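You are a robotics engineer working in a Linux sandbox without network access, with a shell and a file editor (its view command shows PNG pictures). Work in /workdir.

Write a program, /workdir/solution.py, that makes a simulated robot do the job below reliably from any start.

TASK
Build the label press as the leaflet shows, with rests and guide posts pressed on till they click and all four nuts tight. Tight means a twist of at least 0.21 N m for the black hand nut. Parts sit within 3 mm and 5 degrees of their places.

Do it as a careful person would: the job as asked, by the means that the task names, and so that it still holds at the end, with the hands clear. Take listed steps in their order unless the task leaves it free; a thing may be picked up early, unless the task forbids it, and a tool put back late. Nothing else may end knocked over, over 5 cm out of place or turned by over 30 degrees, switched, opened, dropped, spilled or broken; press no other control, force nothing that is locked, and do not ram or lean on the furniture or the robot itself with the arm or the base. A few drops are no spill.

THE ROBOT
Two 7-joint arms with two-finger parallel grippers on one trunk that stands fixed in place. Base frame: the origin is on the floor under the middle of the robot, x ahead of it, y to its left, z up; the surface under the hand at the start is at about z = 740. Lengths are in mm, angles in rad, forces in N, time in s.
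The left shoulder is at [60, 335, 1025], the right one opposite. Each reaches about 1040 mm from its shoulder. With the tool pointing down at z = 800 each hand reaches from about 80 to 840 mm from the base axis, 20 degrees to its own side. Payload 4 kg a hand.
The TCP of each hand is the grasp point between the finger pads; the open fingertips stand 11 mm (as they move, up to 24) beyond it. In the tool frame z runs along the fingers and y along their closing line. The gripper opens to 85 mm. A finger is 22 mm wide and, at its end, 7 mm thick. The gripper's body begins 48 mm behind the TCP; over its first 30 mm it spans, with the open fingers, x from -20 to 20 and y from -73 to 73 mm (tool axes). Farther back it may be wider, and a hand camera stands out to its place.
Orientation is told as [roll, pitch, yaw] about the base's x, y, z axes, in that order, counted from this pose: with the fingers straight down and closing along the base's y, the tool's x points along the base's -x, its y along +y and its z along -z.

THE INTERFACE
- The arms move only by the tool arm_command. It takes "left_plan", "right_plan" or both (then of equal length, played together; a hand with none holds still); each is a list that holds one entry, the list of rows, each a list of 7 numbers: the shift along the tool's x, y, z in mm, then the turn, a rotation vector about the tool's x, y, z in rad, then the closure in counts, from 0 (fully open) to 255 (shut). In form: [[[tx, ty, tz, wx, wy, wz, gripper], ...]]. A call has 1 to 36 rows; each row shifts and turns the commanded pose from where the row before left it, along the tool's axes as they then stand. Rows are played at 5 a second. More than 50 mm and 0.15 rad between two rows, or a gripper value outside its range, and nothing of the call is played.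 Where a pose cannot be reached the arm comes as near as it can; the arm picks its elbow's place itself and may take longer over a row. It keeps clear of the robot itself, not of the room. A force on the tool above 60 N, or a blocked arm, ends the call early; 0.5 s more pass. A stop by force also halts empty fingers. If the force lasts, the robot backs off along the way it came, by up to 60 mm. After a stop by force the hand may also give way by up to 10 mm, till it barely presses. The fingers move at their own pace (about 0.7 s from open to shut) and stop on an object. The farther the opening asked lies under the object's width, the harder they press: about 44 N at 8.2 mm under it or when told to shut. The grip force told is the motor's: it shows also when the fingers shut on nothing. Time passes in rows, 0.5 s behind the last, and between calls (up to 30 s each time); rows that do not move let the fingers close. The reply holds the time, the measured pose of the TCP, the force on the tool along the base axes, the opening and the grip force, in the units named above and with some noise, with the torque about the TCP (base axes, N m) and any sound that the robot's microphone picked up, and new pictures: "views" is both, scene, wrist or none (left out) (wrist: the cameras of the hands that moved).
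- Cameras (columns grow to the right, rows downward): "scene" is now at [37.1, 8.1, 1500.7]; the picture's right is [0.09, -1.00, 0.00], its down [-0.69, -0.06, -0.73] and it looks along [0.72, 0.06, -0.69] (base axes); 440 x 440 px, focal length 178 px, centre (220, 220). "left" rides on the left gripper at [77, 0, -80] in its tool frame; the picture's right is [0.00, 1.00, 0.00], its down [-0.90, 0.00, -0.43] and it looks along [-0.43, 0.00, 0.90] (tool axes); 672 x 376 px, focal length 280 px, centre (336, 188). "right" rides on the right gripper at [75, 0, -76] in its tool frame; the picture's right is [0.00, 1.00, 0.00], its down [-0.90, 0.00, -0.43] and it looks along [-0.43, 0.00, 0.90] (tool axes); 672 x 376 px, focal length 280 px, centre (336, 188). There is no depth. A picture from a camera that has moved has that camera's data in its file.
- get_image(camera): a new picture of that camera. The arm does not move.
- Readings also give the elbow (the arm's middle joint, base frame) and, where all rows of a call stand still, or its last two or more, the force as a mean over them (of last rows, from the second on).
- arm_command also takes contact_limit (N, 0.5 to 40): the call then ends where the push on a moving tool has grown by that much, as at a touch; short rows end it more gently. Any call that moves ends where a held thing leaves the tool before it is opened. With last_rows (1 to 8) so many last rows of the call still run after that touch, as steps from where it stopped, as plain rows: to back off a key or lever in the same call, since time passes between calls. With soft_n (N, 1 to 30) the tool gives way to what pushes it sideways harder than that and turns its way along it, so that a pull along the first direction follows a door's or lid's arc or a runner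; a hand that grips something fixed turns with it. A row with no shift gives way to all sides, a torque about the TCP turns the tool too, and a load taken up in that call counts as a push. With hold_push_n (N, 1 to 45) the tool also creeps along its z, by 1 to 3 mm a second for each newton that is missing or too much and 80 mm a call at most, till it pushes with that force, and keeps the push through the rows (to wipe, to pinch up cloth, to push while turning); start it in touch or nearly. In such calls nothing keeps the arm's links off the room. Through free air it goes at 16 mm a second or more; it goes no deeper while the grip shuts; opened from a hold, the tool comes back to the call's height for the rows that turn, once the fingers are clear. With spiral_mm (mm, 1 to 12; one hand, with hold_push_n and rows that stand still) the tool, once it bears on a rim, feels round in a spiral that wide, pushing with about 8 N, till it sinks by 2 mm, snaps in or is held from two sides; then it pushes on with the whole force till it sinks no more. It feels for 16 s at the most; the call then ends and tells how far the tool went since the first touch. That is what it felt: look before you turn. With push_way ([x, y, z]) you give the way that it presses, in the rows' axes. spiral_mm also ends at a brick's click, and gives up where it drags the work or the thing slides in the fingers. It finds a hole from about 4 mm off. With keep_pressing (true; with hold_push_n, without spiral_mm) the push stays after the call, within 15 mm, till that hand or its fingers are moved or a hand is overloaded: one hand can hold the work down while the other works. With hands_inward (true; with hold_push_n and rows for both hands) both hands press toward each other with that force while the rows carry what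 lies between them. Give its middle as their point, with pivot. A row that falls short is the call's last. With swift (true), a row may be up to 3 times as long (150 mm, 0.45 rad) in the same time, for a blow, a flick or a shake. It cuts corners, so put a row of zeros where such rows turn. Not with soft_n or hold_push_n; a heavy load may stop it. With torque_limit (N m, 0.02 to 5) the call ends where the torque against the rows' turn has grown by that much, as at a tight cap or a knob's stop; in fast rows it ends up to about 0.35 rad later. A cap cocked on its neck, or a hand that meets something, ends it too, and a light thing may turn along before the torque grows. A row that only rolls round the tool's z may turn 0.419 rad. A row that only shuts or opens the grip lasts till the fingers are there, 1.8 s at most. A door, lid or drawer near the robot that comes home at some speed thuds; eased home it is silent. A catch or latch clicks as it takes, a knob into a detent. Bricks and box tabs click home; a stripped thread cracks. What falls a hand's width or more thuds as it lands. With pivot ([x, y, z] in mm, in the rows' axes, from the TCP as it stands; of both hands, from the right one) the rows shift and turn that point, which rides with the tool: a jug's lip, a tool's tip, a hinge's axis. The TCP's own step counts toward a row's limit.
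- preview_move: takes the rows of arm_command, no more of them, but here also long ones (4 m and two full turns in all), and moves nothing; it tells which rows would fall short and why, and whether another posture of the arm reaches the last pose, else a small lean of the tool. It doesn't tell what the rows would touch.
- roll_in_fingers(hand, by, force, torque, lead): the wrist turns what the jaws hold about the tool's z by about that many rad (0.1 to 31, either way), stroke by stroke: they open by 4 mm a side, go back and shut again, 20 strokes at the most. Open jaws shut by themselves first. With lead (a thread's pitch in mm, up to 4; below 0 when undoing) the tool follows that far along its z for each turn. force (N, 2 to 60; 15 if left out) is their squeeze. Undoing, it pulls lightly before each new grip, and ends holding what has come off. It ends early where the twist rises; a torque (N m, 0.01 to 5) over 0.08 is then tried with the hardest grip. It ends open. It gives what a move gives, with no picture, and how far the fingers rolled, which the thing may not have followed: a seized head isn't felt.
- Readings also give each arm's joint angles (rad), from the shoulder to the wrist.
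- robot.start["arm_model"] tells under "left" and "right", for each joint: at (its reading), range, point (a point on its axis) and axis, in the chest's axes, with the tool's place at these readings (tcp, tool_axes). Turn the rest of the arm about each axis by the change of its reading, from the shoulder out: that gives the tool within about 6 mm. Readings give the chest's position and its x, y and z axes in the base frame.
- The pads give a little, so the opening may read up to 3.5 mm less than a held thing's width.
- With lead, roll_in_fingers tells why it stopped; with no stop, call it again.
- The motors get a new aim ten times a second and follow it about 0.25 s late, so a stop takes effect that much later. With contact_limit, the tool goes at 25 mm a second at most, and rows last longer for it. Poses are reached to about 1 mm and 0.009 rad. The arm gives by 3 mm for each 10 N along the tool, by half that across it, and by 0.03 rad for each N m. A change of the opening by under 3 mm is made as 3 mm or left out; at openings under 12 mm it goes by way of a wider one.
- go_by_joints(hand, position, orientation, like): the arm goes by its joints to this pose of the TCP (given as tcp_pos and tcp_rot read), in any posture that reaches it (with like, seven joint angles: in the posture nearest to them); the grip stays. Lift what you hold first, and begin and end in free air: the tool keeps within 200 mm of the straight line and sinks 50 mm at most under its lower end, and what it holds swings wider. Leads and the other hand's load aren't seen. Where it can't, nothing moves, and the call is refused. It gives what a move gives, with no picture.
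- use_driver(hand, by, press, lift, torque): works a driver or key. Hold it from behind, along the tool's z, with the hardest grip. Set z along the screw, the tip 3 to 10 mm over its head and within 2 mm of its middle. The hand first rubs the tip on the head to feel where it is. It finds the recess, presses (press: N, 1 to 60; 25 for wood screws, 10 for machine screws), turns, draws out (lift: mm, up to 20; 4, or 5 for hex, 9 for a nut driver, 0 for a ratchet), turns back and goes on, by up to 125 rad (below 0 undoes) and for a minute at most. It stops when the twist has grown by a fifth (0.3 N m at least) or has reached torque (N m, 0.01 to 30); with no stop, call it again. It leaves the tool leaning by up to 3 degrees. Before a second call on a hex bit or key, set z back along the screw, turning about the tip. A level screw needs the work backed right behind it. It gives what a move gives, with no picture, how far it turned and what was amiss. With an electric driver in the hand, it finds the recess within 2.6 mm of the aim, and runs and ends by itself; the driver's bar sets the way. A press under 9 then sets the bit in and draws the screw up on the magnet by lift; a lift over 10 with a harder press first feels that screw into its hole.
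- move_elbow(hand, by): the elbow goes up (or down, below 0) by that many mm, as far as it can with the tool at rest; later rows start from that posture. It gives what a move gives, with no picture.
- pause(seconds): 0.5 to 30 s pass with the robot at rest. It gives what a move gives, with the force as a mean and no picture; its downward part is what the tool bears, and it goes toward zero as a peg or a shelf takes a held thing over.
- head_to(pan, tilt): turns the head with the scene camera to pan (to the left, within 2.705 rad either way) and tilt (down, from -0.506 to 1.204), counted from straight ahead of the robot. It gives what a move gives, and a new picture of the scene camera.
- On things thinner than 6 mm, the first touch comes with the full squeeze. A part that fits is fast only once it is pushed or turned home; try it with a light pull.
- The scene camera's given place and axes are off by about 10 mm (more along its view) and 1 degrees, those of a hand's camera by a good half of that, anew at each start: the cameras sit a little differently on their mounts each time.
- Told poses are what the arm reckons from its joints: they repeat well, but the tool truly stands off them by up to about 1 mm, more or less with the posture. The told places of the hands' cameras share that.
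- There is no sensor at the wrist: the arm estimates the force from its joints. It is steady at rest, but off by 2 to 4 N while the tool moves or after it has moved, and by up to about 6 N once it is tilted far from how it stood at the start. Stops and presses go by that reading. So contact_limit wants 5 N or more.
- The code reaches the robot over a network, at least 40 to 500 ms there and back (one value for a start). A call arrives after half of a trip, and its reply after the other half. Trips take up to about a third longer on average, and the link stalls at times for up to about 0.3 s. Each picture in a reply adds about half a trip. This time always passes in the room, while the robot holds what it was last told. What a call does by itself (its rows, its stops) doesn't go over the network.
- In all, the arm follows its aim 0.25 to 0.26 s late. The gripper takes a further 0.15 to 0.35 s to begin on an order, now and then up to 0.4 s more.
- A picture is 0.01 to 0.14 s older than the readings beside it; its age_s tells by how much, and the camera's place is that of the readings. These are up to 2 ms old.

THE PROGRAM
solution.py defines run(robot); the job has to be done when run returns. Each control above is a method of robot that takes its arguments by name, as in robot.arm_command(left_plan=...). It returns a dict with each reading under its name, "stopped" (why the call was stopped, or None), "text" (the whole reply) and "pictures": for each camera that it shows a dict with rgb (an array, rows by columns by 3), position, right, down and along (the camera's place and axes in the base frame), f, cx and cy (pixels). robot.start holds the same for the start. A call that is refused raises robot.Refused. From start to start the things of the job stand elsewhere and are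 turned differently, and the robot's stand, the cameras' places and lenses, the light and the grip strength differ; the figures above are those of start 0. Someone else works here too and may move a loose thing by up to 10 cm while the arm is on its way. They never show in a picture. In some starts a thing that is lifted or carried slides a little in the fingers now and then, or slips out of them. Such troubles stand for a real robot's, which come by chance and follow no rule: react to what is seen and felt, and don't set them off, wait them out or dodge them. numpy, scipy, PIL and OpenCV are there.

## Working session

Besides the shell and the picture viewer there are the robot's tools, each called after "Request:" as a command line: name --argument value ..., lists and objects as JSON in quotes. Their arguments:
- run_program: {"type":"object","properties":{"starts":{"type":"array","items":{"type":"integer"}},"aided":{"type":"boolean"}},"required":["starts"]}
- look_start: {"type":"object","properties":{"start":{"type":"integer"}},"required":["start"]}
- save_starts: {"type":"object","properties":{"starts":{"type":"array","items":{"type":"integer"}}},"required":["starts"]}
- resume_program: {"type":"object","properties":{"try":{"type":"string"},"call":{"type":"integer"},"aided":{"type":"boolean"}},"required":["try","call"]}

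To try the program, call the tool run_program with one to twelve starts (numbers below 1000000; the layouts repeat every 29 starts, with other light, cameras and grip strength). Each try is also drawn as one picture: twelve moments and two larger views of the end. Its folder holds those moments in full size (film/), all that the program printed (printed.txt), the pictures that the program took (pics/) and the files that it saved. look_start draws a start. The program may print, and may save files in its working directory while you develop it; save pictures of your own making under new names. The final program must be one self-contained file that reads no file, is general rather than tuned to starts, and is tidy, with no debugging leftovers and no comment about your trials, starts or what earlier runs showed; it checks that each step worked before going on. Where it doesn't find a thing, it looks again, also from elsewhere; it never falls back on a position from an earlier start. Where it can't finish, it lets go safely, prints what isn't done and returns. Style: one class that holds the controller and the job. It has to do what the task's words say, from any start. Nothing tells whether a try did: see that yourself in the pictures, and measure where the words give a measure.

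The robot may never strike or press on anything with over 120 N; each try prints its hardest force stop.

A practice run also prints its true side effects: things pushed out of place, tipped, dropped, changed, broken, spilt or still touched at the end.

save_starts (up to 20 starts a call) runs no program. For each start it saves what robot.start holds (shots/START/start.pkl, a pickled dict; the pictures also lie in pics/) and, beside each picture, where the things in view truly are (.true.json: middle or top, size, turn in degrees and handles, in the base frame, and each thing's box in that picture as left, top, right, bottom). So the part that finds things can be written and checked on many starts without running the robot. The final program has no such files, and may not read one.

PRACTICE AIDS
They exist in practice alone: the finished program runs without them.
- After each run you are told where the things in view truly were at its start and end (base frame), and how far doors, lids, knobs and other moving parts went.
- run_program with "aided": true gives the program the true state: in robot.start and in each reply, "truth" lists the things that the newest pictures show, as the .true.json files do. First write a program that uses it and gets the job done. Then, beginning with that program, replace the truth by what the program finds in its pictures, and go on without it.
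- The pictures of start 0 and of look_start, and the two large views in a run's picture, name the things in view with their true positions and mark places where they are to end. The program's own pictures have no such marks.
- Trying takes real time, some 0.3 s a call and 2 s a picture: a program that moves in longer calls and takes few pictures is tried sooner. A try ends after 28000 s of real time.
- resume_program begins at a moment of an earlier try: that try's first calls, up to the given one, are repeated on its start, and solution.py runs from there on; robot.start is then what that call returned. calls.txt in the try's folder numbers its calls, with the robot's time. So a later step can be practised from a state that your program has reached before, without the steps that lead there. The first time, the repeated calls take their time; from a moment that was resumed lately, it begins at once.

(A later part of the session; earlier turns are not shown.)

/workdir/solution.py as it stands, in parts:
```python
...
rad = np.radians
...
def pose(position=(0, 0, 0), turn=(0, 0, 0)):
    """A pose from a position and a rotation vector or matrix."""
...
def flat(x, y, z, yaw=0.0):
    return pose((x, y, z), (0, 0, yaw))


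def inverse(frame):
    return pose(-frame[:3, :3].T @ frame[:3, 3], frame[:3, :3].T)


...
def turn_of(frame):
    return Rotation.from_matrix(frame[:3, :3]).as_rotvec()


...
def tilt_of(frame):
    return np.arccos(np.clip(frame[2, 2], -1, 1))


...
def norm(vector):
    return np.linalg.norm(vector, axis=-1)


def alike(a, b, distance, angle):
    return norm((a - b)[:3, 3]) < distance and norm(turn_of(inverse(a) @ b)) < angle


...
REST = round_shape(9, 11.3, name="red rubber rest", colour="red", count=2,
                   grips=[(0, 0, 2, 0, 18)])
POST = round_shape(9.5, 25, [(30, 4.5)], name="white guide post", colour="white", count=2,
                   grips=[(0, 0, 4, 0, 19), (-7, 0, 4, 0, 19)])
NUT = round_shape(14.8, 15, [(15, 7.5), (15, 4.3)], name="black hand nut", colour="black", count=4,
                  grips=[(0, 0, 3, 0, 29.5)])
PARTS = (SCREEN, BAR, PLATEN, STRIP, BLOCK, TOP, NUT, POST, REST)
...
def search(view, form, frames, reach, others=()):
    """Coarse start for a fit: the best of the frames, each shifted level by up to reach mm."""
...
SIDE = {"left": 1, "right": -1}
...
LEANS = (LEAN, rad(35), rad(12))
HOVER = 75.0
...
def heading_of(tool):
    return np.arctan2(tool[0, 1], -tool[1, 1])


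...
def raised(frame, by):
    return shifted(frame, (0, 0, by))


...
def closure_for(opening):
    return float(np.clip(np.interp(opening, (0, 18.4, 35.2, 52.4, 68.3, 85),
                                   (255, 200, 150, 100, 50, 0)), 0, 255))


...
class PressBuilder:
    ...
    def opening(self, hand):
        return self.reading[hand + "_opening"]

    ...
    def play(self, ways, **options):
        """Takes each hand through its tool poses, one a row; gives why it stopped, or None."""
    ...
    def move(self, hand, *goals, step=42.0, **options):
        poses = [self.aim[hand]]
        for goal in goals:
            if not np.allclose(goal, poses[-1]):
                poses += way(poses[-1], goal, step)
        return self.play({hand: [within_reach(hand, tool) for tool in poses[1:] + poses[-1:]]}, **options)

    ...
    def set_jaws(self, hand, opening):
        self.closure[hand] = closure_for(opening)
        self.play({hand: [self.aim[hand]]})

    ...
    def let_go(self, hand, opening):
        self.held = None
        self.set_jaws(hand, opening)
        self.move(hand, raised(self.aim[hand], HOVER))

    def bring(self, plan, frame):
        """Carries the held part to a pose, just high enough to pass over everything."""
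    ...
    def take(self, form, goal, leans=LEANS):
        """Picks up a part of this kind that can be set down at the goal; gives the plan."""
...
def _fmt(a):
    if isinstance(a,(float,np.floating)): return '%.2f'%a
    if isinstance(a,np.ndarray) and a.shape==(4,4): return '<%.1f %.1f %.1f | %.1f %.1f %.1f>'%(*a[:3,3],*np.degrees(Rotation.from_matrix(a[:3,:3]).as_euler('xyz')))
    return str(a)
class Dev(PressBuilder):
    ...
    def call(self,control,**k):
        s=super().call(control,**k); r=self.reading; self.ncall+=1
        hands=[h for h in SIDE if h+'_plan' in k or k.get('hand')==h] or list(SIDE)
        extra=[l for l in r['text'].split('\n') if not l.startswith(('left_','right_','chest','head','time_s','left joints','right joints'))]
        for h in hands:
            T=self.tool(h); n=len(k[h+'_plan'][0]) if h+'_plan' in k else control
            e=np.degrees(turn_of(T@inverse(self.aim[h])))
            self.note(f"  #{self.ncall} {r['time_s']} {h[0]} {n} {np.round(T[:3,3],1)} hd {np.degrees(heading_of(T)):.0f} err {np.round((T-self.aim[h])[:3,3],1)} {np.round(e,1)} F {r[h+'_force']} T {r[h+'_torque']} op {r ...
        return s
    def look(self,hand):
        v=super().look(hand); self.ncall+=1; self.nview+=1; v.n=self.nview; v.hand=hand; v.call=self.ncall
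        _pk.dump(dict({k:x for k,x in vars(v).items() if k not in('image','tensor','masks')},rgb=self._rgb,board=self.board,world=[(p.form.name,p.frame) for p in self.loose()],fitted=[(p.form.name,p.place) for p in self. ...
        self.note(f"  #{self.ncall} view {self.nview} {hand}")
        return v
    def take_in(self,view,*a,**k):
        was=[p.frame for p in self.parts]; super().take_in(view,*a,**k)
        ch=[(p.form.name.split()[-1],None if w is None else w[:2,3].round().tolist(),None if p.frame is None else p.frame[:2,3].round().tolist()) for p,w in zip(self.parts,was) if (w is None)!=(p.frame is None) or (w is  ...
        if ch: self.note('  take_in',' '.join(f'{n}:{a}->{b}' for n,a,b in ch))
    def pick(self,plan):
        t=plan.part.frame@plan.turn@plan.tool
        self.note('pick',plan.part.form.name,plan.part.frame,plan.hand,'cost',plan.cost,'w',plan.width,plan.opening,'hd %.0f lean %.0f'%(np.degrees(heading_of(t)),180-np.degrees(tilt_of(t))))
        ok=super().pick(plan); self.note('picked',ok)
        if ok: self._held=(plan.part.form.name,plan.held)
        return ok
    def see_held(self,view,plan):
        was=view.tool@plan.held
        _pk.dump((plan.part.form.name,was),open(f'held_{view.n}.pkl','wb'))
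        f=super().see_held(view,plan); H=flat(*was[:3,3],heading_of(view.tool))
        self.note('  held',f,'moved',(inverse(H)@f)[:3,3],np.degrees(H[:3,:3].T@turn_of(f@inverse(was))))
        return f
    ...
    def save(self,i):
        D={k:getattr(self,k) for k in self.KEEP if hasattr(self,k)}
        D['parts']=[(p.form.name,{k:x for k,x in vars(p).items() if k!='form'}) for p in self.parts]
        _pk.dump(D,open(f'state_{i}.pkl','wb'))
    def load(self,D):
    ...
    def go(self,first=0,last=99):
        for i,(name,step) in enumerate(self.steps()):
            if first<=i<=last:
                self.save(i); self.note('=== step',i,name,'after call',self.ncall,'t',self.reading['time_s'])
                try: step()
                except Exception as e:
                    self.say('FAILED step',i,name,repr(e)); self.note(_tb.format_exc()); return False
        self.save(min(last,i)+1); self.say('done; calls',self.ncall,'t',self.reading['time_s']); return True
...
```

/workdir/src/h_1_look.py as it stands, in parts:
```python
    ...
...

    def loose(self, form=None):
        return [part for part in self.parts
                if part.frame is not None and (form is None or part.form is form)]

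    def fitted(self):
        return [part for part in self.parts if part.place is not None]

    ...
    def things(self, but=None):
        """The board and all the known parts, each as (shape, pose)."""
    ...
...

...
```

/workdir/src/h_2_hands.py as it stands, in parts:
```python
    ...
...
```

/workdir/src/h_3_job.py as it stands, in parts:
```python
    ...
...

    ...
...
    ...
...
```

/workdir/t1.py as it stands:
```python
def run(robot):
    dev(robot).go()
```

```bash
        """Looks at the target with the hand's camera, or from as near to there as it can."""
        tool = tool_pose((0, 0, 0), heading, lean)
        tool = shifted(tool, target - carry(tool @ self.mount[hand], (0, 0, distance)))
        self.go_over(hand, within_reach(hand, raised(tool, max(0, 848 - tool[2, 3])), REACH - 10))
        return self.look(hand)

    def look_round(self, point):
        """Close views of a point from above and from three sides."""
        hand = "left" if point[1] > 0 else "right"
        return [self.look_at(hand, point, 220, bearing(hand, point) + rad(heading), rad(lean))
                for heading, lean in ((-65, 55), (0, 25), (0, 0), (65, 55))]

    def loose(self, form=None):
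        return [part for part in self.parts
                if part.frame is not None and (form is None or part.form is form)]

    def fitted(self):
        return [part for part in self.parts if part.place is not None]

    def missing(self):
        return [part for part in self.parts if part.frame is None and part.place is None
                and not (self.held and self.held.part is part)]

    def things(self, but=None):
        """The board and all the known parts, each as (shape, pose)."""
        poses = [(part, self.board @ part.place) for part in self.fitted()]
        poses += [(part, part.frame) for part in self.loose()]
        if self.held:
            poses.append((self.held.part, self.tool(self.held.hand) @ self.held.held))
        return [(BOARD, self.board)] + [(part.form, frame) for part, frame in poses
                                        if part is not but]

    def lose(self, part, frame, fallen=True):
        """Notes that a part is somewhere near the frame; a fallen one may lie in any way."""
        part.frame, part.last, part.fallen = None, frame[:3, 3], fallen

    def take_in(self, view, wanted=None):
        """Brings the poses of the loose parts up to date; the wanted one has to show."""
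        for part in self.loose():
            others = self.things(but=part)
            if part is wanted or shows_whole(view, part.form, part.frame, others):
                share, frame = confirm(view, part.form, part.frame, 7, others, 0.62)
                if share:
                    part.frame = frame
                elif part is wanted or colour_share(view, part.form, part.frame, others) < 0.15:
                    self.lose(part, part.frame, fallen=False)
        for form in PARTS:
            parts = [part for part in self.missing() if part.form is form and not part.fallen]
            for frame in detect(view, form, self.things()) if parts else ():
                if parts and not any(overlap((form, frame), thing) for thing in self.things()):
                    parts.pop(0).frame = frame

    def look_closely(self, part, point):
        """Makes out from several sides whether, and how, a missing part lies near a point."""
        frame = detect_fallen(self.look_round(point), part.form, point, self.things())
        if frame is not None:
            part.frame, part.fallen = frame, False

    def find(self, part):
        """Looks for a missing part, first where it last was, then all over the table."""
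        spots = [(x, y, TABLE) for x in (620, 820) for y in (-520, -340, -120, 120, 340, 520)]
        if part.last is not None:
            spots = [part.last] + sorted(spots, key=lambda spot: norm(spot - part.last))
        for closely in (True,) if part.fallen else (False, True):
            for spot in spots:
                hand = "left" if spot[1] > 0 else "right"
                view = self.look_at(hand, spot, 290, -0.4 * SIDE[hand] * closely)
                self.take_in(view)
                if closely:
                    others = lookalikes(view, part.form, self.things())
                    for peak in colour_peaks(view, part.form, TABLE, others)[:2]:
                        if part.frame is None:
                            self.look_closely(part, peak[:3, 3] + (0, 0, 15))
                if part.frame is not None:
                    return
        raise RuntimeError(f"a {part.form.name} cannot be found")

    def calibrate(self, hand):
        """Finds the board, and from several views of it how the camera truly sits on the hand."""
        side = SIDE[hand]
        for x, y in ((770, 0), (680, 0), (770, 150), (770, -150)):
            view = self.look_at(hand, (x, y, BOARD_TOP), 290, rad(-15) * side)
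            board = detect_board(view)
            if board is not None:
                break
        else:
            raise RuntimeError("the board cannot be found")
        views, matches = [], []
        for ahead, distance, heading, lean in ((0, 0, 0, 0), (-30, 200, -70, 25), (0, 220, 20, 45),
                                               (-40, 190, -30, 8), (0, 190, -20, 30)):
            if distance:
                view = self.look_at(hand, board[:3, 3] + (ahead, 0, 0), distance,
                                    rad(heading) * side, rad(lean))
            frame, share, _ = sight_board(view, board, (-0.02, 0, 0.02))
            if share > 0.8:
                views.append(view)
                matches.append(match_edges(view, BOARD, frame, (), 1.5))
                self.offset[hand], board = solve_mount(views, matches, on_table(board))
        if len(views) < 3:
            raise RuntimeError(f"the {hand} camera could not be calibrated")
        self.board = self.board_home = on_table(board)

    def survey(self):
        """Finds the board, the table's edge and the parts."""
        for hand in SIDE:
            self.settle(hand)
        for hand, side in SIDE.items():
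            self.calibrate(hand)
            for x, y, heading in ((600, 60, -20), (620, 360, 0), (810, 330, 0)):
                view = self.look_at(hand, (x, y * side, TABLE), 290, rad(heading) * side)
                self.take_in(view)
                if x < 700:
                    self.edge = min(self.edge, table_edge(view))

    def see_board(self, view, others=(), reach=12):
        """The board's pose as this view shows it, with all that is fitted to it."""
        press = merged([(BOARD, np.zeros(3))]
                       + [(part.form, part.place[:3, 3]) for part in self.fitted()])
        spread = (3, 3, 1, 0.004, 0.004, 0.02)
        frame, share, count = fit([view], press, self.board, spread, others, (6, 4, 3, 2, 1.5))
        if share < 0.6:
            turned = [self.board @ flat(0, 0, 0, turn)
                      for turn in np.arange(-reach // 4, reach // 4 + 1) * 0.015]
            frame = search(view, press, turned, reach, others)
            frame, share, count = fit([view], press, frame, spread, others)
        if share < 0.5 or count < 40:
            raise RuntimeError("the board is not where it was")
        self.board = on_table(frame)
        return frame

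EOF
cat > src/h_2_hands.py <<'EOF'
    # ------------------------------------------------------------ picking up and setting down
    # A plan has the part, the hand, the width gripped, the opening to come with, and the tool's
    # pose in the part's frame; once the part is taken, held is the part's pose in the tool's.

    def obstacles(self, form, frame, but=None):
        """The points around a part's pose that the hand might meet."""
        points = points_of(self.things(but))
        return points[(points[:, 2] > lowest(form, frame) + 1) & (norm(points - frame[:3, 3]) < 320)]

    def plan(self, part, goal, leans=LEANS):
        """The best plan to bring an upright part to the goal, or None."""
        form, plans = part.form, []
        here, there = (self.obstacles(form, frame, part) for frame in (part.frame, goal))
        for hand, grip, lean in product(SIDE, form.grips, leans):
            tool, width = grip_pose(grip, lean), grip[4]
            drop, goal_turn = best_turn(hand, form, goal, tool, width + 8, there)
            for gap in (16, 9) if drop < np.inf else ():
                pick, turn = best_turn(hand, form, part.frame, tool, width + gap, here)
                plans.append(SimpleNamespace(
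                    cost=pick + drop + 16 - gap + 8 * abs(lean - leans[0]) + 0.03 * width,
                    part=part, hand=hand, width=width, opening=width + gap, tool=turn @ tool,
                    goal_turn=goal_turn @ inverse(turn)))
        return cheapest(plans)

    def pick(self, plan):
        """Looks at the part from above and takes it; tells whether the hand now holds it."""
        hand, part, before = plan.hand, plan.part, plan.part.frame
        for height in np.arange(HOVER, 200, 25):
            lookout = raised(before @ plan.tool, height)
            edges = carry(inverse(lookout @ self.mount[hand]) @ before, part.form.edges[:, :3])
            if (np.abs(edges[:, :2]) < edges[:, 2:] * (1.05, 0.55)).all():
                break
        self.go_over(hand, lookout)
        self.take_in(self.look(hand), part)
        return (not self.missing() and alike(before, part.frame, 12, 0.3)
                and awkwardness(hand, part.frame @ plan.tool, plan.opening,
                                self.obstacles(part.form, part.frame, part)) < np.inf
                and self.grasp(plan))

    def come_down(self, hand, tool, opening):
        """Brings the open fingers down round something; tells whether they got there."""
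        self.aim[hand], self.closure[hand] = self.tool(hand), closure_for(opening)
        return not self.move(hand, raised(tool, 40)) and self.touch(hand, tool, 10, 4) < 3

    def grasp(self, plan):
        hand, part = plan.hand, plan.part
        if self.come_down(hand, part.frame @ plan.tool, plan.opening):
            self.set_jaws(hand, 0)
            if self.grips(plan):
                plan.held = inverse(self.tool(hand)) @ part.frame
                self.held, part.frame = plan, None
                return True
        self.let_go(hand, plan.opening)
        self.lose(part, part.frame)
        return False

    def grips(self, plan):
        return 0.7 * plan.width < self.opening(plan.hand) < plan.width + 4

    def let_go(self, hand, opening, height=HOVER):
        self.held = None
        self.set_jaws(hand, opening)
        self.move(hand, raised(self.aim[hand], height))

    def bring(self, plan, frame):
        """Carries the held part to a pose, just high enough to pass over everything."""
        hand = plan.hand
        start, goal = self.aim[hand], frame @ inverse(plan.held)
        load = points_of([(plan.part.form, plan.held), (hand_shape(round(plan.width)), np.eye(4))])
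        across = skimming([within_reach(hand, tool) for tool in (start, *way(start, goal, 24))],
                          load, self.things(but=plan.part))
        tools = way(start, across[0], 20) + across[1:] + way(across[-1], goal, 20) + [goal]
        if self.play({hand: [within_reach(hand, tool) for tool in tools]}):
            raise RuntimeError(f"the {plan.part.form.name} met something on its way")

    def put_down(self, plan, spot):
        """Sets the held part down on the table."""
        self.bring(plan, raised(spot, CLEARANCE))
        self.take_in(self.look(plan.hand))
        left = self.touch(plan.hand, raised(spot, -4) @ inverse(plan.held), 8, 2) - 4
        self.let_go(plan.hand, plan.opening)
        plan.part.frame = spot
        if abs(left) > 3 or tilt_of(spot) > 0.1:
            self.lose(plan.part, spot)

    def free_spots(self, part, near, stances, keep_clear=(), room=35):
        """Poses on the table with room around them for a part, the nearest first."""
        things = self.things(but=part) + list(keep_clear)
        places = [(x, y) for x in range(560, 860, 25) for y in range(-500, 501, 25)]
        for place, stance in product(sorted(places, key=lambda at: norm(at - near[:2])), stances):
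            spot = pose((*place, 0), stance[:3, :3])
            spot = raised(spot, TABLE - lowest(part.form, spot))
            points = carry(spot, surface_of(part.form)[::5])
            if points[:, 0].min() > self.edge + 35 and all(
                    distance_to(*thing, points) > room for thing in things):
                yield spot

    def set_aside(self, part, near, keep_clear=(), suits=None):
        """Moves a loose part to the nearest spot that suits; tells whether there is one."""
        stances = [flat(0, 0, 0, yaw) for yaw in np.arange(0, part.form.period - 0.01, QUARTER)]
        for spot in islice(self.free_spots(part, near, stances, keep_clear), 300):
            plan = (suits is None or suits(spot)) and self.plan(part, spot)
            if plan:
                if self.pick(plan):
                    self.put_down(plan, spot @ plan.goal_turn)
                return True
        return False

    def take(self, form, goal, leans):
        """Picks up a part of this kind that can be brought to the goal; gives the plan.
        One that no hand can bring there directly is first set down within reach."""
        def suits(spot):
            return self.plan(SimpleNamespace(form=form, frame=spot), goal, leans)

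        for _ in range(8):
            self.account_for_parts()
            parts = sorted(self.loose(form), key=lambda part: norm((part.frame - goal)[:2, 3]))
            plan = cheapest(self.plan(part, goal, leans) for part in parts)
            if plan and self.pick(plan):
                return plan
            if not plan and not any(self.set_aside(part, goal[:3, 3], (), suits) for part in parts):
                self.stand_up(parts[0])
        raise RuntimeError(f"a {form.name} could not be picked up")

    # ------------------------------------------------------------ parts that have fallen

    def plan_turn(self, part, lean, new_lean):
        """The best plan to take a part at one lean and set it down at another, or None."""
        form, plans = part.form, []
        here = self.obstacles(form, part.frame, part)
        for hand, (tool, width) in product(SIDE, level_grips(form, part.frame, lean, new_lean)):
            costs = [awkwardness(hand, tool, width + gap, here) for gap in (14, 8)]
            held = inverse(tool) @ part.frame
            stances = [tool_pose((0, 0, 0), rad(heading), new_lean) @ held
                       for heading in (0, -80, 80)]
            if min(costs) == np.inf or (lean != new_lean and stances[0][2, 2] < part.frame[2, 2] + 0.5):
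                continue
            near = np.array([590, 335 * SIDE[hand]])
            for spot in islice(self.free_spots(part, near, stances, room=50), 30):
                cost = min(costs) + awkwardness(hand, spot @ inverse(held), width + 14,
                                                self.obstacles(form, spot, part))
                if cost < np.inf:
                    plans.append(SimpleNamespace(
                        cost=cost + 0.05 * norm((spot - part.frame)[:2, 3])
                        + carry(spot, middle_of(form))[2],
                        part=part, hand=hand, width=width, tool=inverse(held), spot=spot,
                        opening=width + (14 if costs[0] < np.inf else 8)))
                    break
        return cheapest(plans)

    def stand_up(self, part):
        """Gives a part a quarter turn toward upright; if it leans or lies too awkwardly for
        that, just lays it down in the open."""
        plan = None
        if alike(part.frame, levelled(part.form, part.frame), 1, 0.01):
            plan = cheapest(self.plan_turn(part, *rad(leans)) for leans in ((-25, 65), (65, -25)))
        plan = plan or cheapest(self.plan_turn(part, lean, lean) for lean in (*LEANS, rad(50), 0))
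        if not plan:
            raise RuntimeError(f"a {part.form.name} lies where it cannot be gripped")
        self.go_over(plan.hand, raised(part.frame @ plan.tool, HOVER))
        if self.grasp(plan):
            self.put_down(plan, plan.spot)
            self.lose(part, plan.spot)
        self.park(plan.hand)
        self.settle(plan.hand)

    def account_for_parts(self):
        """Finds the parts that are missing and stands up those that have fallen over."""
        for _ in range(len(self.parts) + 8):
            toppled = [part for part in self.loose()
                       if tilt_of(part.frame) > (0.6 if part.form in (BAR, SCREEN) else 0.05)]
            if self.missing():
                self.find(self.missing()[0])
            elif toppled:
                self.stand_up(toppled[0])
            else:
                return
        raise RuntimeError("a part keeps falling over")

EOF
cat > src/h_3_job.py <<'EOF'
    # ------------------------------------------------------------ sliding the board

    def handle(self, hand, goal):
        """How a hand holds the board by a guide post or its bare pin: pose on the board, width."""
        place = pose((-70, 105.5 * SIDE[hand], 0))
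        capped = any(alike(part.place, place, 1, 1) for part in self.fitted())
        grips = [(x, 0, 4, 0, 19) for x in (0, -5, -10)] if capped else [(0, 0, 2.5, 0, 10)]
        points = carry(inverse(self.board), self.obstacles(POST, self.board @ place))
        points = points[norm(points[:, :2] - place[:2, 3]) > 11]
        plan = cheapest(
            SimpleNamespace(tool=tool, width=grip[4], cost=-grip[0] + sum(
                awkwardness(hand, board @ tool, grip[4] + 14, carry(board, points))
                for board in (self.board, goal)))
            for grip, lean, turn in product(grips, LEANS[:2], np.arange(-8, 9) * ROUND)
            for tool in [place @ flat(0, 0, 0, turn) @ grip_pose(grip, lean)])
        if not plan:
            raise RuntimeError("the board cannot be reached")
        return plan

    def lane(self, goal, count=6):
        """The board's poses on its way to the goal."""
        return [flat(*(self.board + share * (goal - self.board))[:3, 3],
                     (1 - share) * yaw_of(self.board) + share * yaw_of(goal))
                for share in np.linspace(0, 1, count)]

    def in_the_way(self, goal):
        """The loose parts that the board would meet, or come to stand too close to."""
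        return [part for part in self.loose() if any(
            distance_to(BOARD, board, carry(part.frame, surface_of(part.form))) < room
            for board, room in zip(self.lane(goal), (-2, 6, 6, 6, 6, 25)))
            and lowest(part.form, part.frame) < BOARD_TOP - 5]

    def slide_board(self, goal):
        """Slides the board over the table with both hands, unless its way proves not to be free."""
        plans = {hand: self.handle(hand, goal) for hand in SIDE}
        tools = {}
        for hand, plan in plans.items():
            self.closure[hand] = 0.0
            self.travel(hand, raised(self.board @ plan.tool, HOVER))
            view = self.look(hand)
            tools[hand] = self.see_board(view) @ plan.tool
            self.take_in(view)
        if self.missing() or self.in_the_way(goal):
            return
        if not all(self.come_down(hand, tools[hand], plan.width + 14) for hand, plan in plans.items()):
            raise RuntimeError("the board cannot be gripped")
        self.closure = {hand: closure_for(0) for hand in SIDE}
        self.play({hand: [self.aim[hand]] for hand in SIDE})
        if not all(self.grips(plan) for plan in plans.values()):
            raise RuntimeError("the board cannot be gripped")
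        start, ahead = self.board, (goal - self.board)[:3, 3]
        goal = shifted(goal, 3 * ahead / max(norm(ahead), 3))      # the arms give a little
        count = int(norm(ahead) / 8 + abs(yaw_of(goal) - yaw_of(start)) / 0.04) + 3
        self.play({hand: [board @ inverse(start) @ self.aim[hand] for board in self.lane(goal, count)]
                   for hand in SIDE})
        self.board = on_table(self.tool("left") @ inverse(plans["left"].tool))
        self.closure = {hand: closure_for(plans[hand].width + 14) for hand in SIDE}
        self.play({hand: [self.aim[hand]] for hand in SIDE})
        self.play({hand: [raised(self.aim[hand], z) for z in (10, 40, 75, 100)] for hand in SIDE})
        self.see_board(self.look("left"))

    def move_board(self, goals):
        """Clears the way to the one of the goals that takes least, and slides the board there."""
        for _ in range(12):
            self.account_for_parts()
            if any(alike(self.board, goal, 5, 0.04) for goal in goals):
                return
            goal = min(goals, key=lambda goal: len(self.in_the_way(goal)))
            parts = self.in_the_way(goal)
            if not parts:
                self.slide_board(goal)
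            elif not self.set_aside(parts[0], parts[0].frame[:3, 3],
                                    [(BOARD, board) for board in self.lane(goal)]):
                self.stand_up(parts[0])
        raise RuntimeError("the board could not be moved")

    def draw_board_near(self, form, goal, leans):
        """Keeps the board where the step can be done and its feet stay well on the table.
        The nuts need it close by, since they are turned with the hand straight down."""
        least, best, most = (105, 130, 500) if form in (PLATEN, REST, POST) else (92, 99, 140)
        if not (least < self.board[0, 3] - self.edge < most
                and self.plan(SimpleNamespace(form=form, frame=goal), goal, leans)):
            self.move_board([flat(self.edge + best, y, BOARD_TOP) for y in (0, 10, -10)])

    # ------------------------------------------------------------ fitting the parts

    def see_held(self, view, plan):
        """Measures how the part sits in the fingers."""
        form, frame = plan.part.form, view.tool @ plan.held
        about = flat(*carry(view.tool, (0, 0, 15))[:2], frame[2, 3], heading_of(view.tool))
        spread = (2, 2, 1.5, *np.array([2, 2, 6]) * 1e-4 * radius_of(form))
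        frame, share, _ = fit([view], form, frame, spread, (), (6, 4, 3, 2, 1.5), about)
        if share < 0.45:
            raise RuntimeError(f"the {form.name} is not in the fingers as it should be")
        plan.held = inverse(view.tool) @ frame
        return frame

    def line_up(self, plan, place, height):
        """Holds the part over its place on the board; gives the tool's pose with the part home."""
        hand, form = plan.hand, plan.part.form
        for _ in range(3):
            view = self.look(hand)
            held = self.see_held(view, plan)
            seat = self.see_board(view, [(form, held)]) @ place @ plan.goal_turn
            seat = flat(*seat[:3, 3], yaw_of(held if form.period == ROUND else seat))
            tool = seat @ inverse(plan.held)
            self.aim[hand] = view.tool
            if alike(seat, raised(held, seat[2, 3] - held[2, 3]), 3, 0.03):
                break
            self.move(hand, raised(tool, height))
        return tool

    def put_on(self, plan, place, entry):
        """Sets the held part onto its pins or studs; gives the tool's pose with the part home.
        Where the part comes down on their tips, it feels round for them."""
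        hand, form = plan.hand, plan.part.form
        limit, deepest, enough = ((7, entry - 7, entry - 2) if form is NUT else
                                  (15, -3, 0.6 * entry) if form in (REST, POST) else (15, -3, 2.5))
        for _ in range(3):
            tool = self.line_up(plan, place, entry + 12)
            self.move(hand, raised(tool, entry + 4), step=8)
            if self.touch(hand, raised(tool, deepest), limit) + deepest > enough:
                self.play({hand: [self.aim[hand]] * 5}, hold_push_n=max(8, limit - 3), spiral_mm=3,
                          push_way=(-self.tool(hand)[2, :3]).tolist())
                self.aim[hand] = self.tool(hand)
            if self.tool(hand)[2, 3] - tool[2, 3] < enough or form is NUT:
                return tool
            self.move(hand, raised(tool, entry + 12), step=8)
        raise RuntimeError(f"the {form.name} would not go on")

    def press_on(self, plan, tool):
        """Lets go of a rest or post and presses it down with the fingertips till it clicks."""
        hand = plan.hand
        top = carry(tool @ plan.held, (0, 0, plan.part.form.rods[:, 4].max()))
        press = shifted(tool, top - carry(tool, (-8, 0, fingertip(0))))
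        self.let_go(hand, plan.width + 8, 45)
        for force in (26, 33, 40):
            if not self.clicked:
                self.set_jaws(hand, 0)
                self.move(hand, raised(press, 12))
                self.touch(hand, raised(press, -18), force)
                self.move(hand, raised(press, 30))
        return self.clicked

    def tighten(self, plan, tool):
        """Screws the held nut down till the twist has risen to well over what is asked."""
        hand, total, tight = plan.hand, 0.0, False
        self.held = None
        while not tight and total < 100:
            before = self.reading[hand + "_joint angles"][6]
            stopped = self.call("roll_in_fingers", hand=hand, by=31, lead=1.25,
                                torque=0.42 if total < 55 else 0.3)
            turned = float(re.search(r"fingers rolled: (\S+)", self.reading["text"])[1])
            total += max(turned, 2)
            tight = "rose to the torque" in stopped and (total > 30 or turned < 0.5)
            self.aim[hand], self.closure[hand] = self.tool(hand), closure_for(self.opening(hand))
            back = SIDE[hand] * (before - self.reading[hand + "_joint angles"][6])
            self.play({hand: [self.aim[hand] @ flat(0, 0, 0, turn)
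                              for turn in np.linspace(0, back, int(abs(back) / 0.35) + 2)]})
            self.move(hand, pose([*self.aim[hand][:2, 3], tool[2, 3] + 3], tool[:3, :3]), step=4)
        return tight

    def sits(self, hand, form, place):
        """Whether the pictures show a part in its place; in doubt, from several sides."""
        self.set_jaws(hand, 85)
        views = [self.look(hand)]
        for _ in range(2):
            seat = self.see_board(views[0], [(form, self.board @ place)]) @ place
            frame, share, _ = fit(views, form, seat, (2, 2, 2, 0.02, 0.02, 0.02), self.things())
            if share > 0.6 and alike(seat, frame, 3, rad(4)):
                return True
            if len(views) == 1:
                views = self.look_round(seat[:3, 3])
        return False

    def fit_part(self, form, place, entry):
        """One step of the leaflet."""
        leans, reached = ((0.0,), raised(place, entry)) if form is NUT else (LEANS, place)
        self.draw_board_near(form, self.board @ reached, leans)
        plan = self.take(form, self.board @ reached, leans)
        hand = plan.hand
        self.bring(plan, raised(self.board @ place @ plan.goal_turn, entry + 12))
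        self.clicked = False
        tool = self.put_on(plan, place, entry)
        fast = (self.tighten(plan, tool) if form is NUT else
                self.press_on(plan, tool) if form in (REST, POST) else None)
        self.lose(plan.part, self.board @ place)
        if fast:
            plan.part.place = place
        self.let_go(hand, max(plan.width + 8, self.opening(hand)), 45 if form in (REST, POST) else HOVER)
        if fast is False or not (self.sits(hand, form, place) or fast):
            raise RuntimeError(f"the {form.name} does not sit in its place")
        plan.part.place = place

    # ------------------------------------------------------------ the whole job

    def clear_hands(self):
        """Sets down what is held, and takes both hands up and away."""
        for hand in SIDE:
            self.aim[hand] = self.tool(hand)
        if self.held:
            plan = self.held
            now = self.tool(plan.hand) @ plan.held
            for spot in self.free_spots(plan.part, now[:3, 3], [now]):
                if awkwardness(plan.hand, spot @ inverse(plan.held), plan.opening,
                               self.obstacles(plan.part.form, spot, plan.part)) < np.inf:
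                    self.put_down(plan, spot)
                    self.lose(plan.part, spot)
                    break
        for hand in SIDE:
            if self.aim[hand][2, 3] < 900:
                self.let_go(hand, self.opening(hand) + 10, 50)
        self.park(*SIDE)

    def attempt(self, step):
        """Does a step; after a mishap it clears the hands, looks at the board and tries again."""
        for number in range(6):
            try:
                if number:
                    self.clear_hands()
                if number and self.board is not None:
                    self.see_board(self.look_at("left", self.board[:3, 3], 290, rad(-20)), (), 110)
                return step()
            except (RuntimeError, self.robot.Refused) as error:
                trouble = error
        raise trouble

    def steps(self):
        return [("look over the table", self.survey),
                *((f"fit a {form.name}", partial(self.fit_part, form, pose(place), entry))
                  for form, place, entry in STEPS),
                ("slide the press back", lambda: self.move_board([self.board_home]))]

    def build(self):
        steps = self.steps()
        try:
            while steps:
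                self.attempt(steps[0][1])
                steps.pop(0)
            print("The press is built.")
        except Exception as error:
            print(f"Stopped: {error}. Not done: {', '.join(name for name, _ in steps)}.")
        try:
            self.attempt(self.clear_hands)
        except Exception as error:
            print(f"The hands could not be taken clear: {error}.")


def run(robot):
    PressBuilder(robot).build()
EOF
python3 - <<'EOF'
def sub(path, old, new):
    s=open(path).read()
    assert s.count(old)==1,(path,old,s.count(old))
    open(path,'w').write(s.replace(old,new))
sub('src/a_geom.py','from types import','from itertools import islice, product\nfrom types import')
sub('src/d_fit.py','    return (*unpack(x), np.median(np.abs(residuals(x))))','    return unpack(x)')
sub('src/e_find.py','def sight_board(','''def on_table(board):
    return flat(*board[:2, 3], BOARD_TOP, yaw_of(board))


def sight_board(''')
sub('src/e_find.py','return flat(*frame[:2, 3], BOARD_TOP, yaw_of(frame))','return on_table(frame)')
sub('src/f_arm.py','def camera_pose(','''def cheapest(plans):
    return min((plan for plan in plans if plan and plan.cost < np.inf),
               key=lambda plan: plan.cost, default=None)


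def camera_pose(''')
sub('src/h_3_job.py','SimpleNamespace(tool=tool, width=grip[4], cost','SimpleNamespace(hand=hand, tool=tool, width=grip[4], cost')
EOF
```

```text
(no output)
```

```bash
cd /workdir && python3 - <<'EOF'
def sub(path, old, new):
    s=open(path).read()
    assert s.count(old)==1,(path,old,s.count(old))
    open(path,'w').write(s.replace(old,new))
p='src/h_3_job.py'
s=open(p).read()
a=s.index('    def tighten('); b=s.index('    # ------------------------------------------------------------ the whole job')
s=s[:a]+'''    def tighten(self, plan, tool):
        """Screws the held nut down till the twist has twice risen to well over what is asked."""
        hand, turned, stops = plan.hand, 0.0, 0
        self.held = None
        while stops < 2 and turned < 100:
            before = self.reading[hand + "_joint angles"][6]
            stops += "rose to the torque" in self.call(
                "roll_in_fingers", hand=hand, by=31, lead=1.25, torque=0.42 if turned < 55 else 0.3)
            rolled = re.search(r"fingers rolled: (\\S+)", self.reading["text"])
            turned += max(float(rolled[1]) if rolled else 0, 5)
            self.aim[hand], self.closure[hand] = self.tool(hand), closure_for(self.opening(hand))
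            back = SIDE[hand] * (before - self.reading[hand + "_joint angles"][6])
            self.play({hand: [self.aim[hand] @ flat(0, 0, 0, turn)
                              for turn in np.linspace(0, back, int(abs(back) / 0.35) + 2)]})
            self.move(hand, pose([*self.aim[hand][:2, 3], tool[2, 3] + 3], tool[:3, :3]), step=4)
        return stops > 0

    def sits(self, hand, form, place):
        """Whether the pictures show a part in its place; in doubt, from several sides."""
        views = [self.look(hand)]
        for _ in range(2):
            seat = self.see_board(views[0], [(form, self.board @ place)]) @ place
            frame, share, _ = fit(views, form, seat, (2, 2, 2, 0.02, 0.02, 0.02), self.things())
            if share > 0.6 and alike(seat, frame, 3, rad(4)):
                return True
            if len(views) == 1:
                views = self.look_round(seat[:3, 3])
        return False

    def fit_part(self, form, place, entry):
        """One step of the leaflet. A nut has to come tight, a rest or post has to click, and
        any other part has to show in its place."""
        if self.filled(place):
            return
        leans, reached = ((0.0,), raised(place, entry)) if form is NUT else (LEANS, place)
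        self.account_for_parts()
        self.draw_board_near(form, self.board @ reached, leans)
        plan = self.take(form, self.board @ reached, leans)
        hand, part = plan.hand, plan.part
        self.bring(plan, raised(self.board @ place @ plan.goal_turn, entry + 12))
        self.clicked = False
        tool = self.put_on(plan, place, entry)
        self.lose(part, self.board @ place)
        fasten = {NUT.name: self.tighten, REST.name: self.press_on, POST.name: self.press_on}
        if form.name in fasten and fasten[form.name](plan, tool):
            part.place = place
        self.let_go(hand, max(plan.width + 8, self.opening(hand)), tool[2, 3] + HOVER - self.aim[hand][2, 3])
        self.set_jaws(hand, 85)
        if form.name in fasten:
            self.see_board(self.look(hand))
        elif self.sits(hand, form, place):
            part.place = place
        if part.place is None:
            raise RuntimeError(f"the {form.name} does not sit in its place")

'''+s[b:]
s=s.replace('''        capped = any(alike(part.place, place, 1, 1) for part in self.fitted())
        grips = [(x, 0, 4, 0, 19) for x in (0, -5, -10)] if capped else [(0, 0, 2.5, 0, 10)]
''','''        grips = ([(x, 0, 4, 0, 19) for x in (0, -5, -10)] if self.filled(place)
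                 else [(0, 0, 2.5, 0, 10)])
''')
open(p,'w').write(s)
sub('src/h_1_look.py','''    def missing(self):''','''    def filled(self, place):
        return any(alike(part.place, place, 1, 1) for part in self.fitted())

    def missing(self):''')
EOF
cat > devwrap.py <<'EOF'


# ================= development wrapper
import pickle as _pk, time as _time, os as _os, traceback as _tb
np.set_printoptions(precision=2,suppress=True,linewidth=200)
_FORMS={f.name:f for f in PARTS}
def _fmt(a):
    if isinstance(a,(float,np.floating)): return '%.2f'%a
    if isinstance(a,np.ndarray) and a.shape==(4,4): return '<%.1f %.1f %.1f | %.1f %.1f %.1f>'%(*a[:3,3],*np.degrees(Rotation.from_matrix(a[:3,:3]).as_euler('xyz')))
    return str(a)
_fit=fit; _last=[None]
def fit(*a,**k):
    r=_fit(*a,**k); _last[0]=(a[2],*r); return r
class Dev(PressBuilder):
    nview=0; ncall=0; KEEP=('aim','closure','mount','offset','board','board_home','edge','nview','ncall')
    def note(self,*a):
        with open('log.txt','a') as f: f.write(' '.join(_fmt(x) for x in a)+'\n')
    def say(self,*a):
        self.note(*a); print(' '.join(_fmt(x) for x in a))
    def call(self,control,**k):
        self.ncall+=1
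        s=super().call(control,**k); r=self.reading
        hands=[h for h in SIDE if h+'_plan' in k or k.get('hand')==h] or list(SIDE)
        extra=[l for l in r['text'].split('\n') if not l.startswith(('left_','right_','chest','head','time_s','left joints','right joints'))]
        for h in hands:
            T=self.tool(h); n=len(k[h+'_plan'][0]) if h+'_plan' in k else control
            A=self.aim[h]
            for row in k.get(h+'_plan',[[]])[0]: A=A@pose(row[:3],row[3:6])
            e=np.degrees(turn_of(T@inverse(A)))
            self.note(f"  #{self.ncall} {r['time_s']} {h[0]} {n} {np.round(T[:3,3],1)} hd {np.degrees(heading_of(T)):.0f} err {np.round((T-A)[:3,3],1)} {np.round(e,1)} F {r[h+'_force']} T {r[h+'_torque']} op {r[h+'_opening']}/{r[h+'_gripper_force']}",' '.join(extra)[:700])
        return s
    def look(self,hand):
        v=super().look(hand); self.ncall+=1; self.nview+=1; v.n=self.nview; v.hand=hand; v.call=self.ncall
        _pk.dump(dict({k:x for k,x in vars(v).items() if k not in('image','tensor','masks')},rgb=self._rgb,board=self.board,world=[(p.form.name,p.frame) for p in self.loose()],fitted=[(p.form.name,p.place) for p in self.fitted()],held=self.held and (self.held.part.form.name,self.held.held)),open(f'view_{self.nview}.pkl','wb'))
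        self.note(f"  #{self.ncall} view {self.nview} {hand}")
        return v
    def take_in(self,view,*a,**k):
        was=[p.frame for p in self.parts]; super().take_in(view,*a,**k)
        ch=[(p.form.name.split()[-1],None if w is None else w[:2,3].round().tolist(),None if p.frame is None else p.frame[:2,3].round().tolist()) for p,w in zip(self.parts,was) if (w is None)!=(p.frame is None) or (w is not None and norm((w-p.frame)[:3,3])>6)]
        if ch: self.note('  take_in',' '.join(f'{n}:{a}->{b}' for n,a,b in ch))
    def pick(self,plan):
        t=plan.part.frame@plan.tool
        self.note('pick',plan.part.form.name,plan.part.frame,plan.hand,'cost',plan.cost,'w',plan.width,plan.opening,'hd %.0f lean %.0f'%(np.degrees(heading_of(t)),180-np.degrees(tilt_of(t))))
        ok=super().pick(plan); self.note('picked',ok); return ok
    def see_held(self,view,plan):
        was=view.tool@plan.held
        _pk.dump((plan.part.form.name,was),open(f'held_{view.n}.pkl','wb'))
        try: return super().see_held(view,plan)
        finally:
            f=_last[0][1]; H=flat(*was[:3,3],heading_of(view.tool))
            self.note('  held',f,'share',_last[0][2],'moved',(inverse(H)@f)[:3,3],np.degrees(H[:3,:3].T@turn_of(f@inverse(was))))
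    def see_board(self,view,*a,**k):
        try: return super().see_board(view,*a,**k)
        finally: self.note('  board',_last[0][1],'share',*_last[0][2:])
    def sits(self,hand,form,place):
        n=self.nview; ok=super().sits(hand,form,place); seat,f,share,_=_last[0]
        self.note('check',ok,'views',self.nview-n,share,(inverse(seat)@f)[:3,3],np.degrees(turn_of(inverse(seat)@f))); return ok
    def put_on(self,plan,place,entry):
        t=super().put_on(plan,place,entry); self.note('put_on left',self.tool(plan.hand)[2,3]-t[2,3]); return t
    def touch(self,hand,goal,limit,*a):
        left=super().touch(hand,goal,limit,*a); self.note('  touch',limit,'left',left); return left
    def look_closely(self,part,point):
        t=_time.process_time(); super().look_closely(part,point)
        self.note('closely',part.form.name,np.array(point),'views',self.nview-3,'->',part.frame,'cpu',_time.process_time()-t)
    def find(self,part):
        self.note('find',part.form.name,part.last,'fallen',part.fallen); super().find(part); self.note('found',part.frame)
    def stand_up(self,part):
        self.note('stand_up',part.form.name,part.frame); super().stand_up(part)
    def put_down(self,plan,spot):
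        self.note('put_down',plan.part.form.name,spot,plan.hand,'w',plan.width,'tool',spot@inverse(plan.held)); super().put_down(plan,spot)
    def slide_board(self,goal):
        self.note('slide',self.board,'->',goal); super().slide_board(goal); self.note('slid',self.board)
    def save(self,i):
        D={k:getattr(self,k) for k in self.KEEP if hasattr(self,k)}
        D['parts']=[(p.form.name,{k:x for k,x in vars(p).items() if k!='form'}) for p in self.parts]
        _pk.dump(D,open(f'state_{i}.pkl','wb'))
    def load(self,D):
        D=dict(D); self.held=None; self.clicked=False; self.edge=510.
        for k,x in D.items(): setattr(self,k,[SimpleNamespace(**{'form':_FORMS[n],'last':None,'fallen':False,**d}) for n,d in x] if k=='parts' else x)
        if 'board_home' not in D: self.board_home=self.board
    first=0; last=99
    def steps(self):
        def wrapped(i,name,step):
            tries=[0]
            def go():
                if not tries[0]: self.save(i); self.note('=== step',i,name,'after call',self.ncall,'t',self.reading['time_s'])
                tries[0]+=1
                try: step()
                except Exception as e:
                    self.say('TROUBLE step',i,repr(e)); self.note(_tb.format_exc()); raise
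                self.save(i+1)
            return go
        return [(name,wrapped(i,name,step)) for i,(name,step) in enumerate(super().steps()) if self.first<=i<=self.last]
    def clear_hands(self):
        self.note('clear_hands')
        try: super().clear_hands()
        except Exception as e:
            self.say('TROUBLE clearing',repr(e)); self.note(_tb.format_exc()); raise
    def go(self,first=0,last=99):
        self.first,self.last=first,last; self.build(); self.say('calls',self.ncall,'t',self.reading['time_s'])
class _Spy:
    def __init__(self,robot): self._r=robot
    def __getattr__(self,k): return getattr(self._r,k)
    def get_image(self,camera):
        r=self._r.get_image(camera=camera); self.owner._rgb=r['pictures'][camera]['rgb']; return r
def dev(robot,state=None,cls=None):
    spy=_Spy(robot)
    if state is not None:
        import base64
        D=_pk.loads(base64.b64decode(state))
        st=dict(robot.start); st['pictures']={h:dict(position=[0,0,0],right=[1,0,0],down=[0,1,0],along=[0,0,1]) for h in SIDE}; spy.start=st
    b=(cls or Dev)(spy); spy.owner=b
    if state is not None: b.load(D)
    return b
EOF
./build.sh devwrap.py t1.py; python3 -m pyflakes solution.py 2>/dev/null | head
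```

```text
(no output)
```

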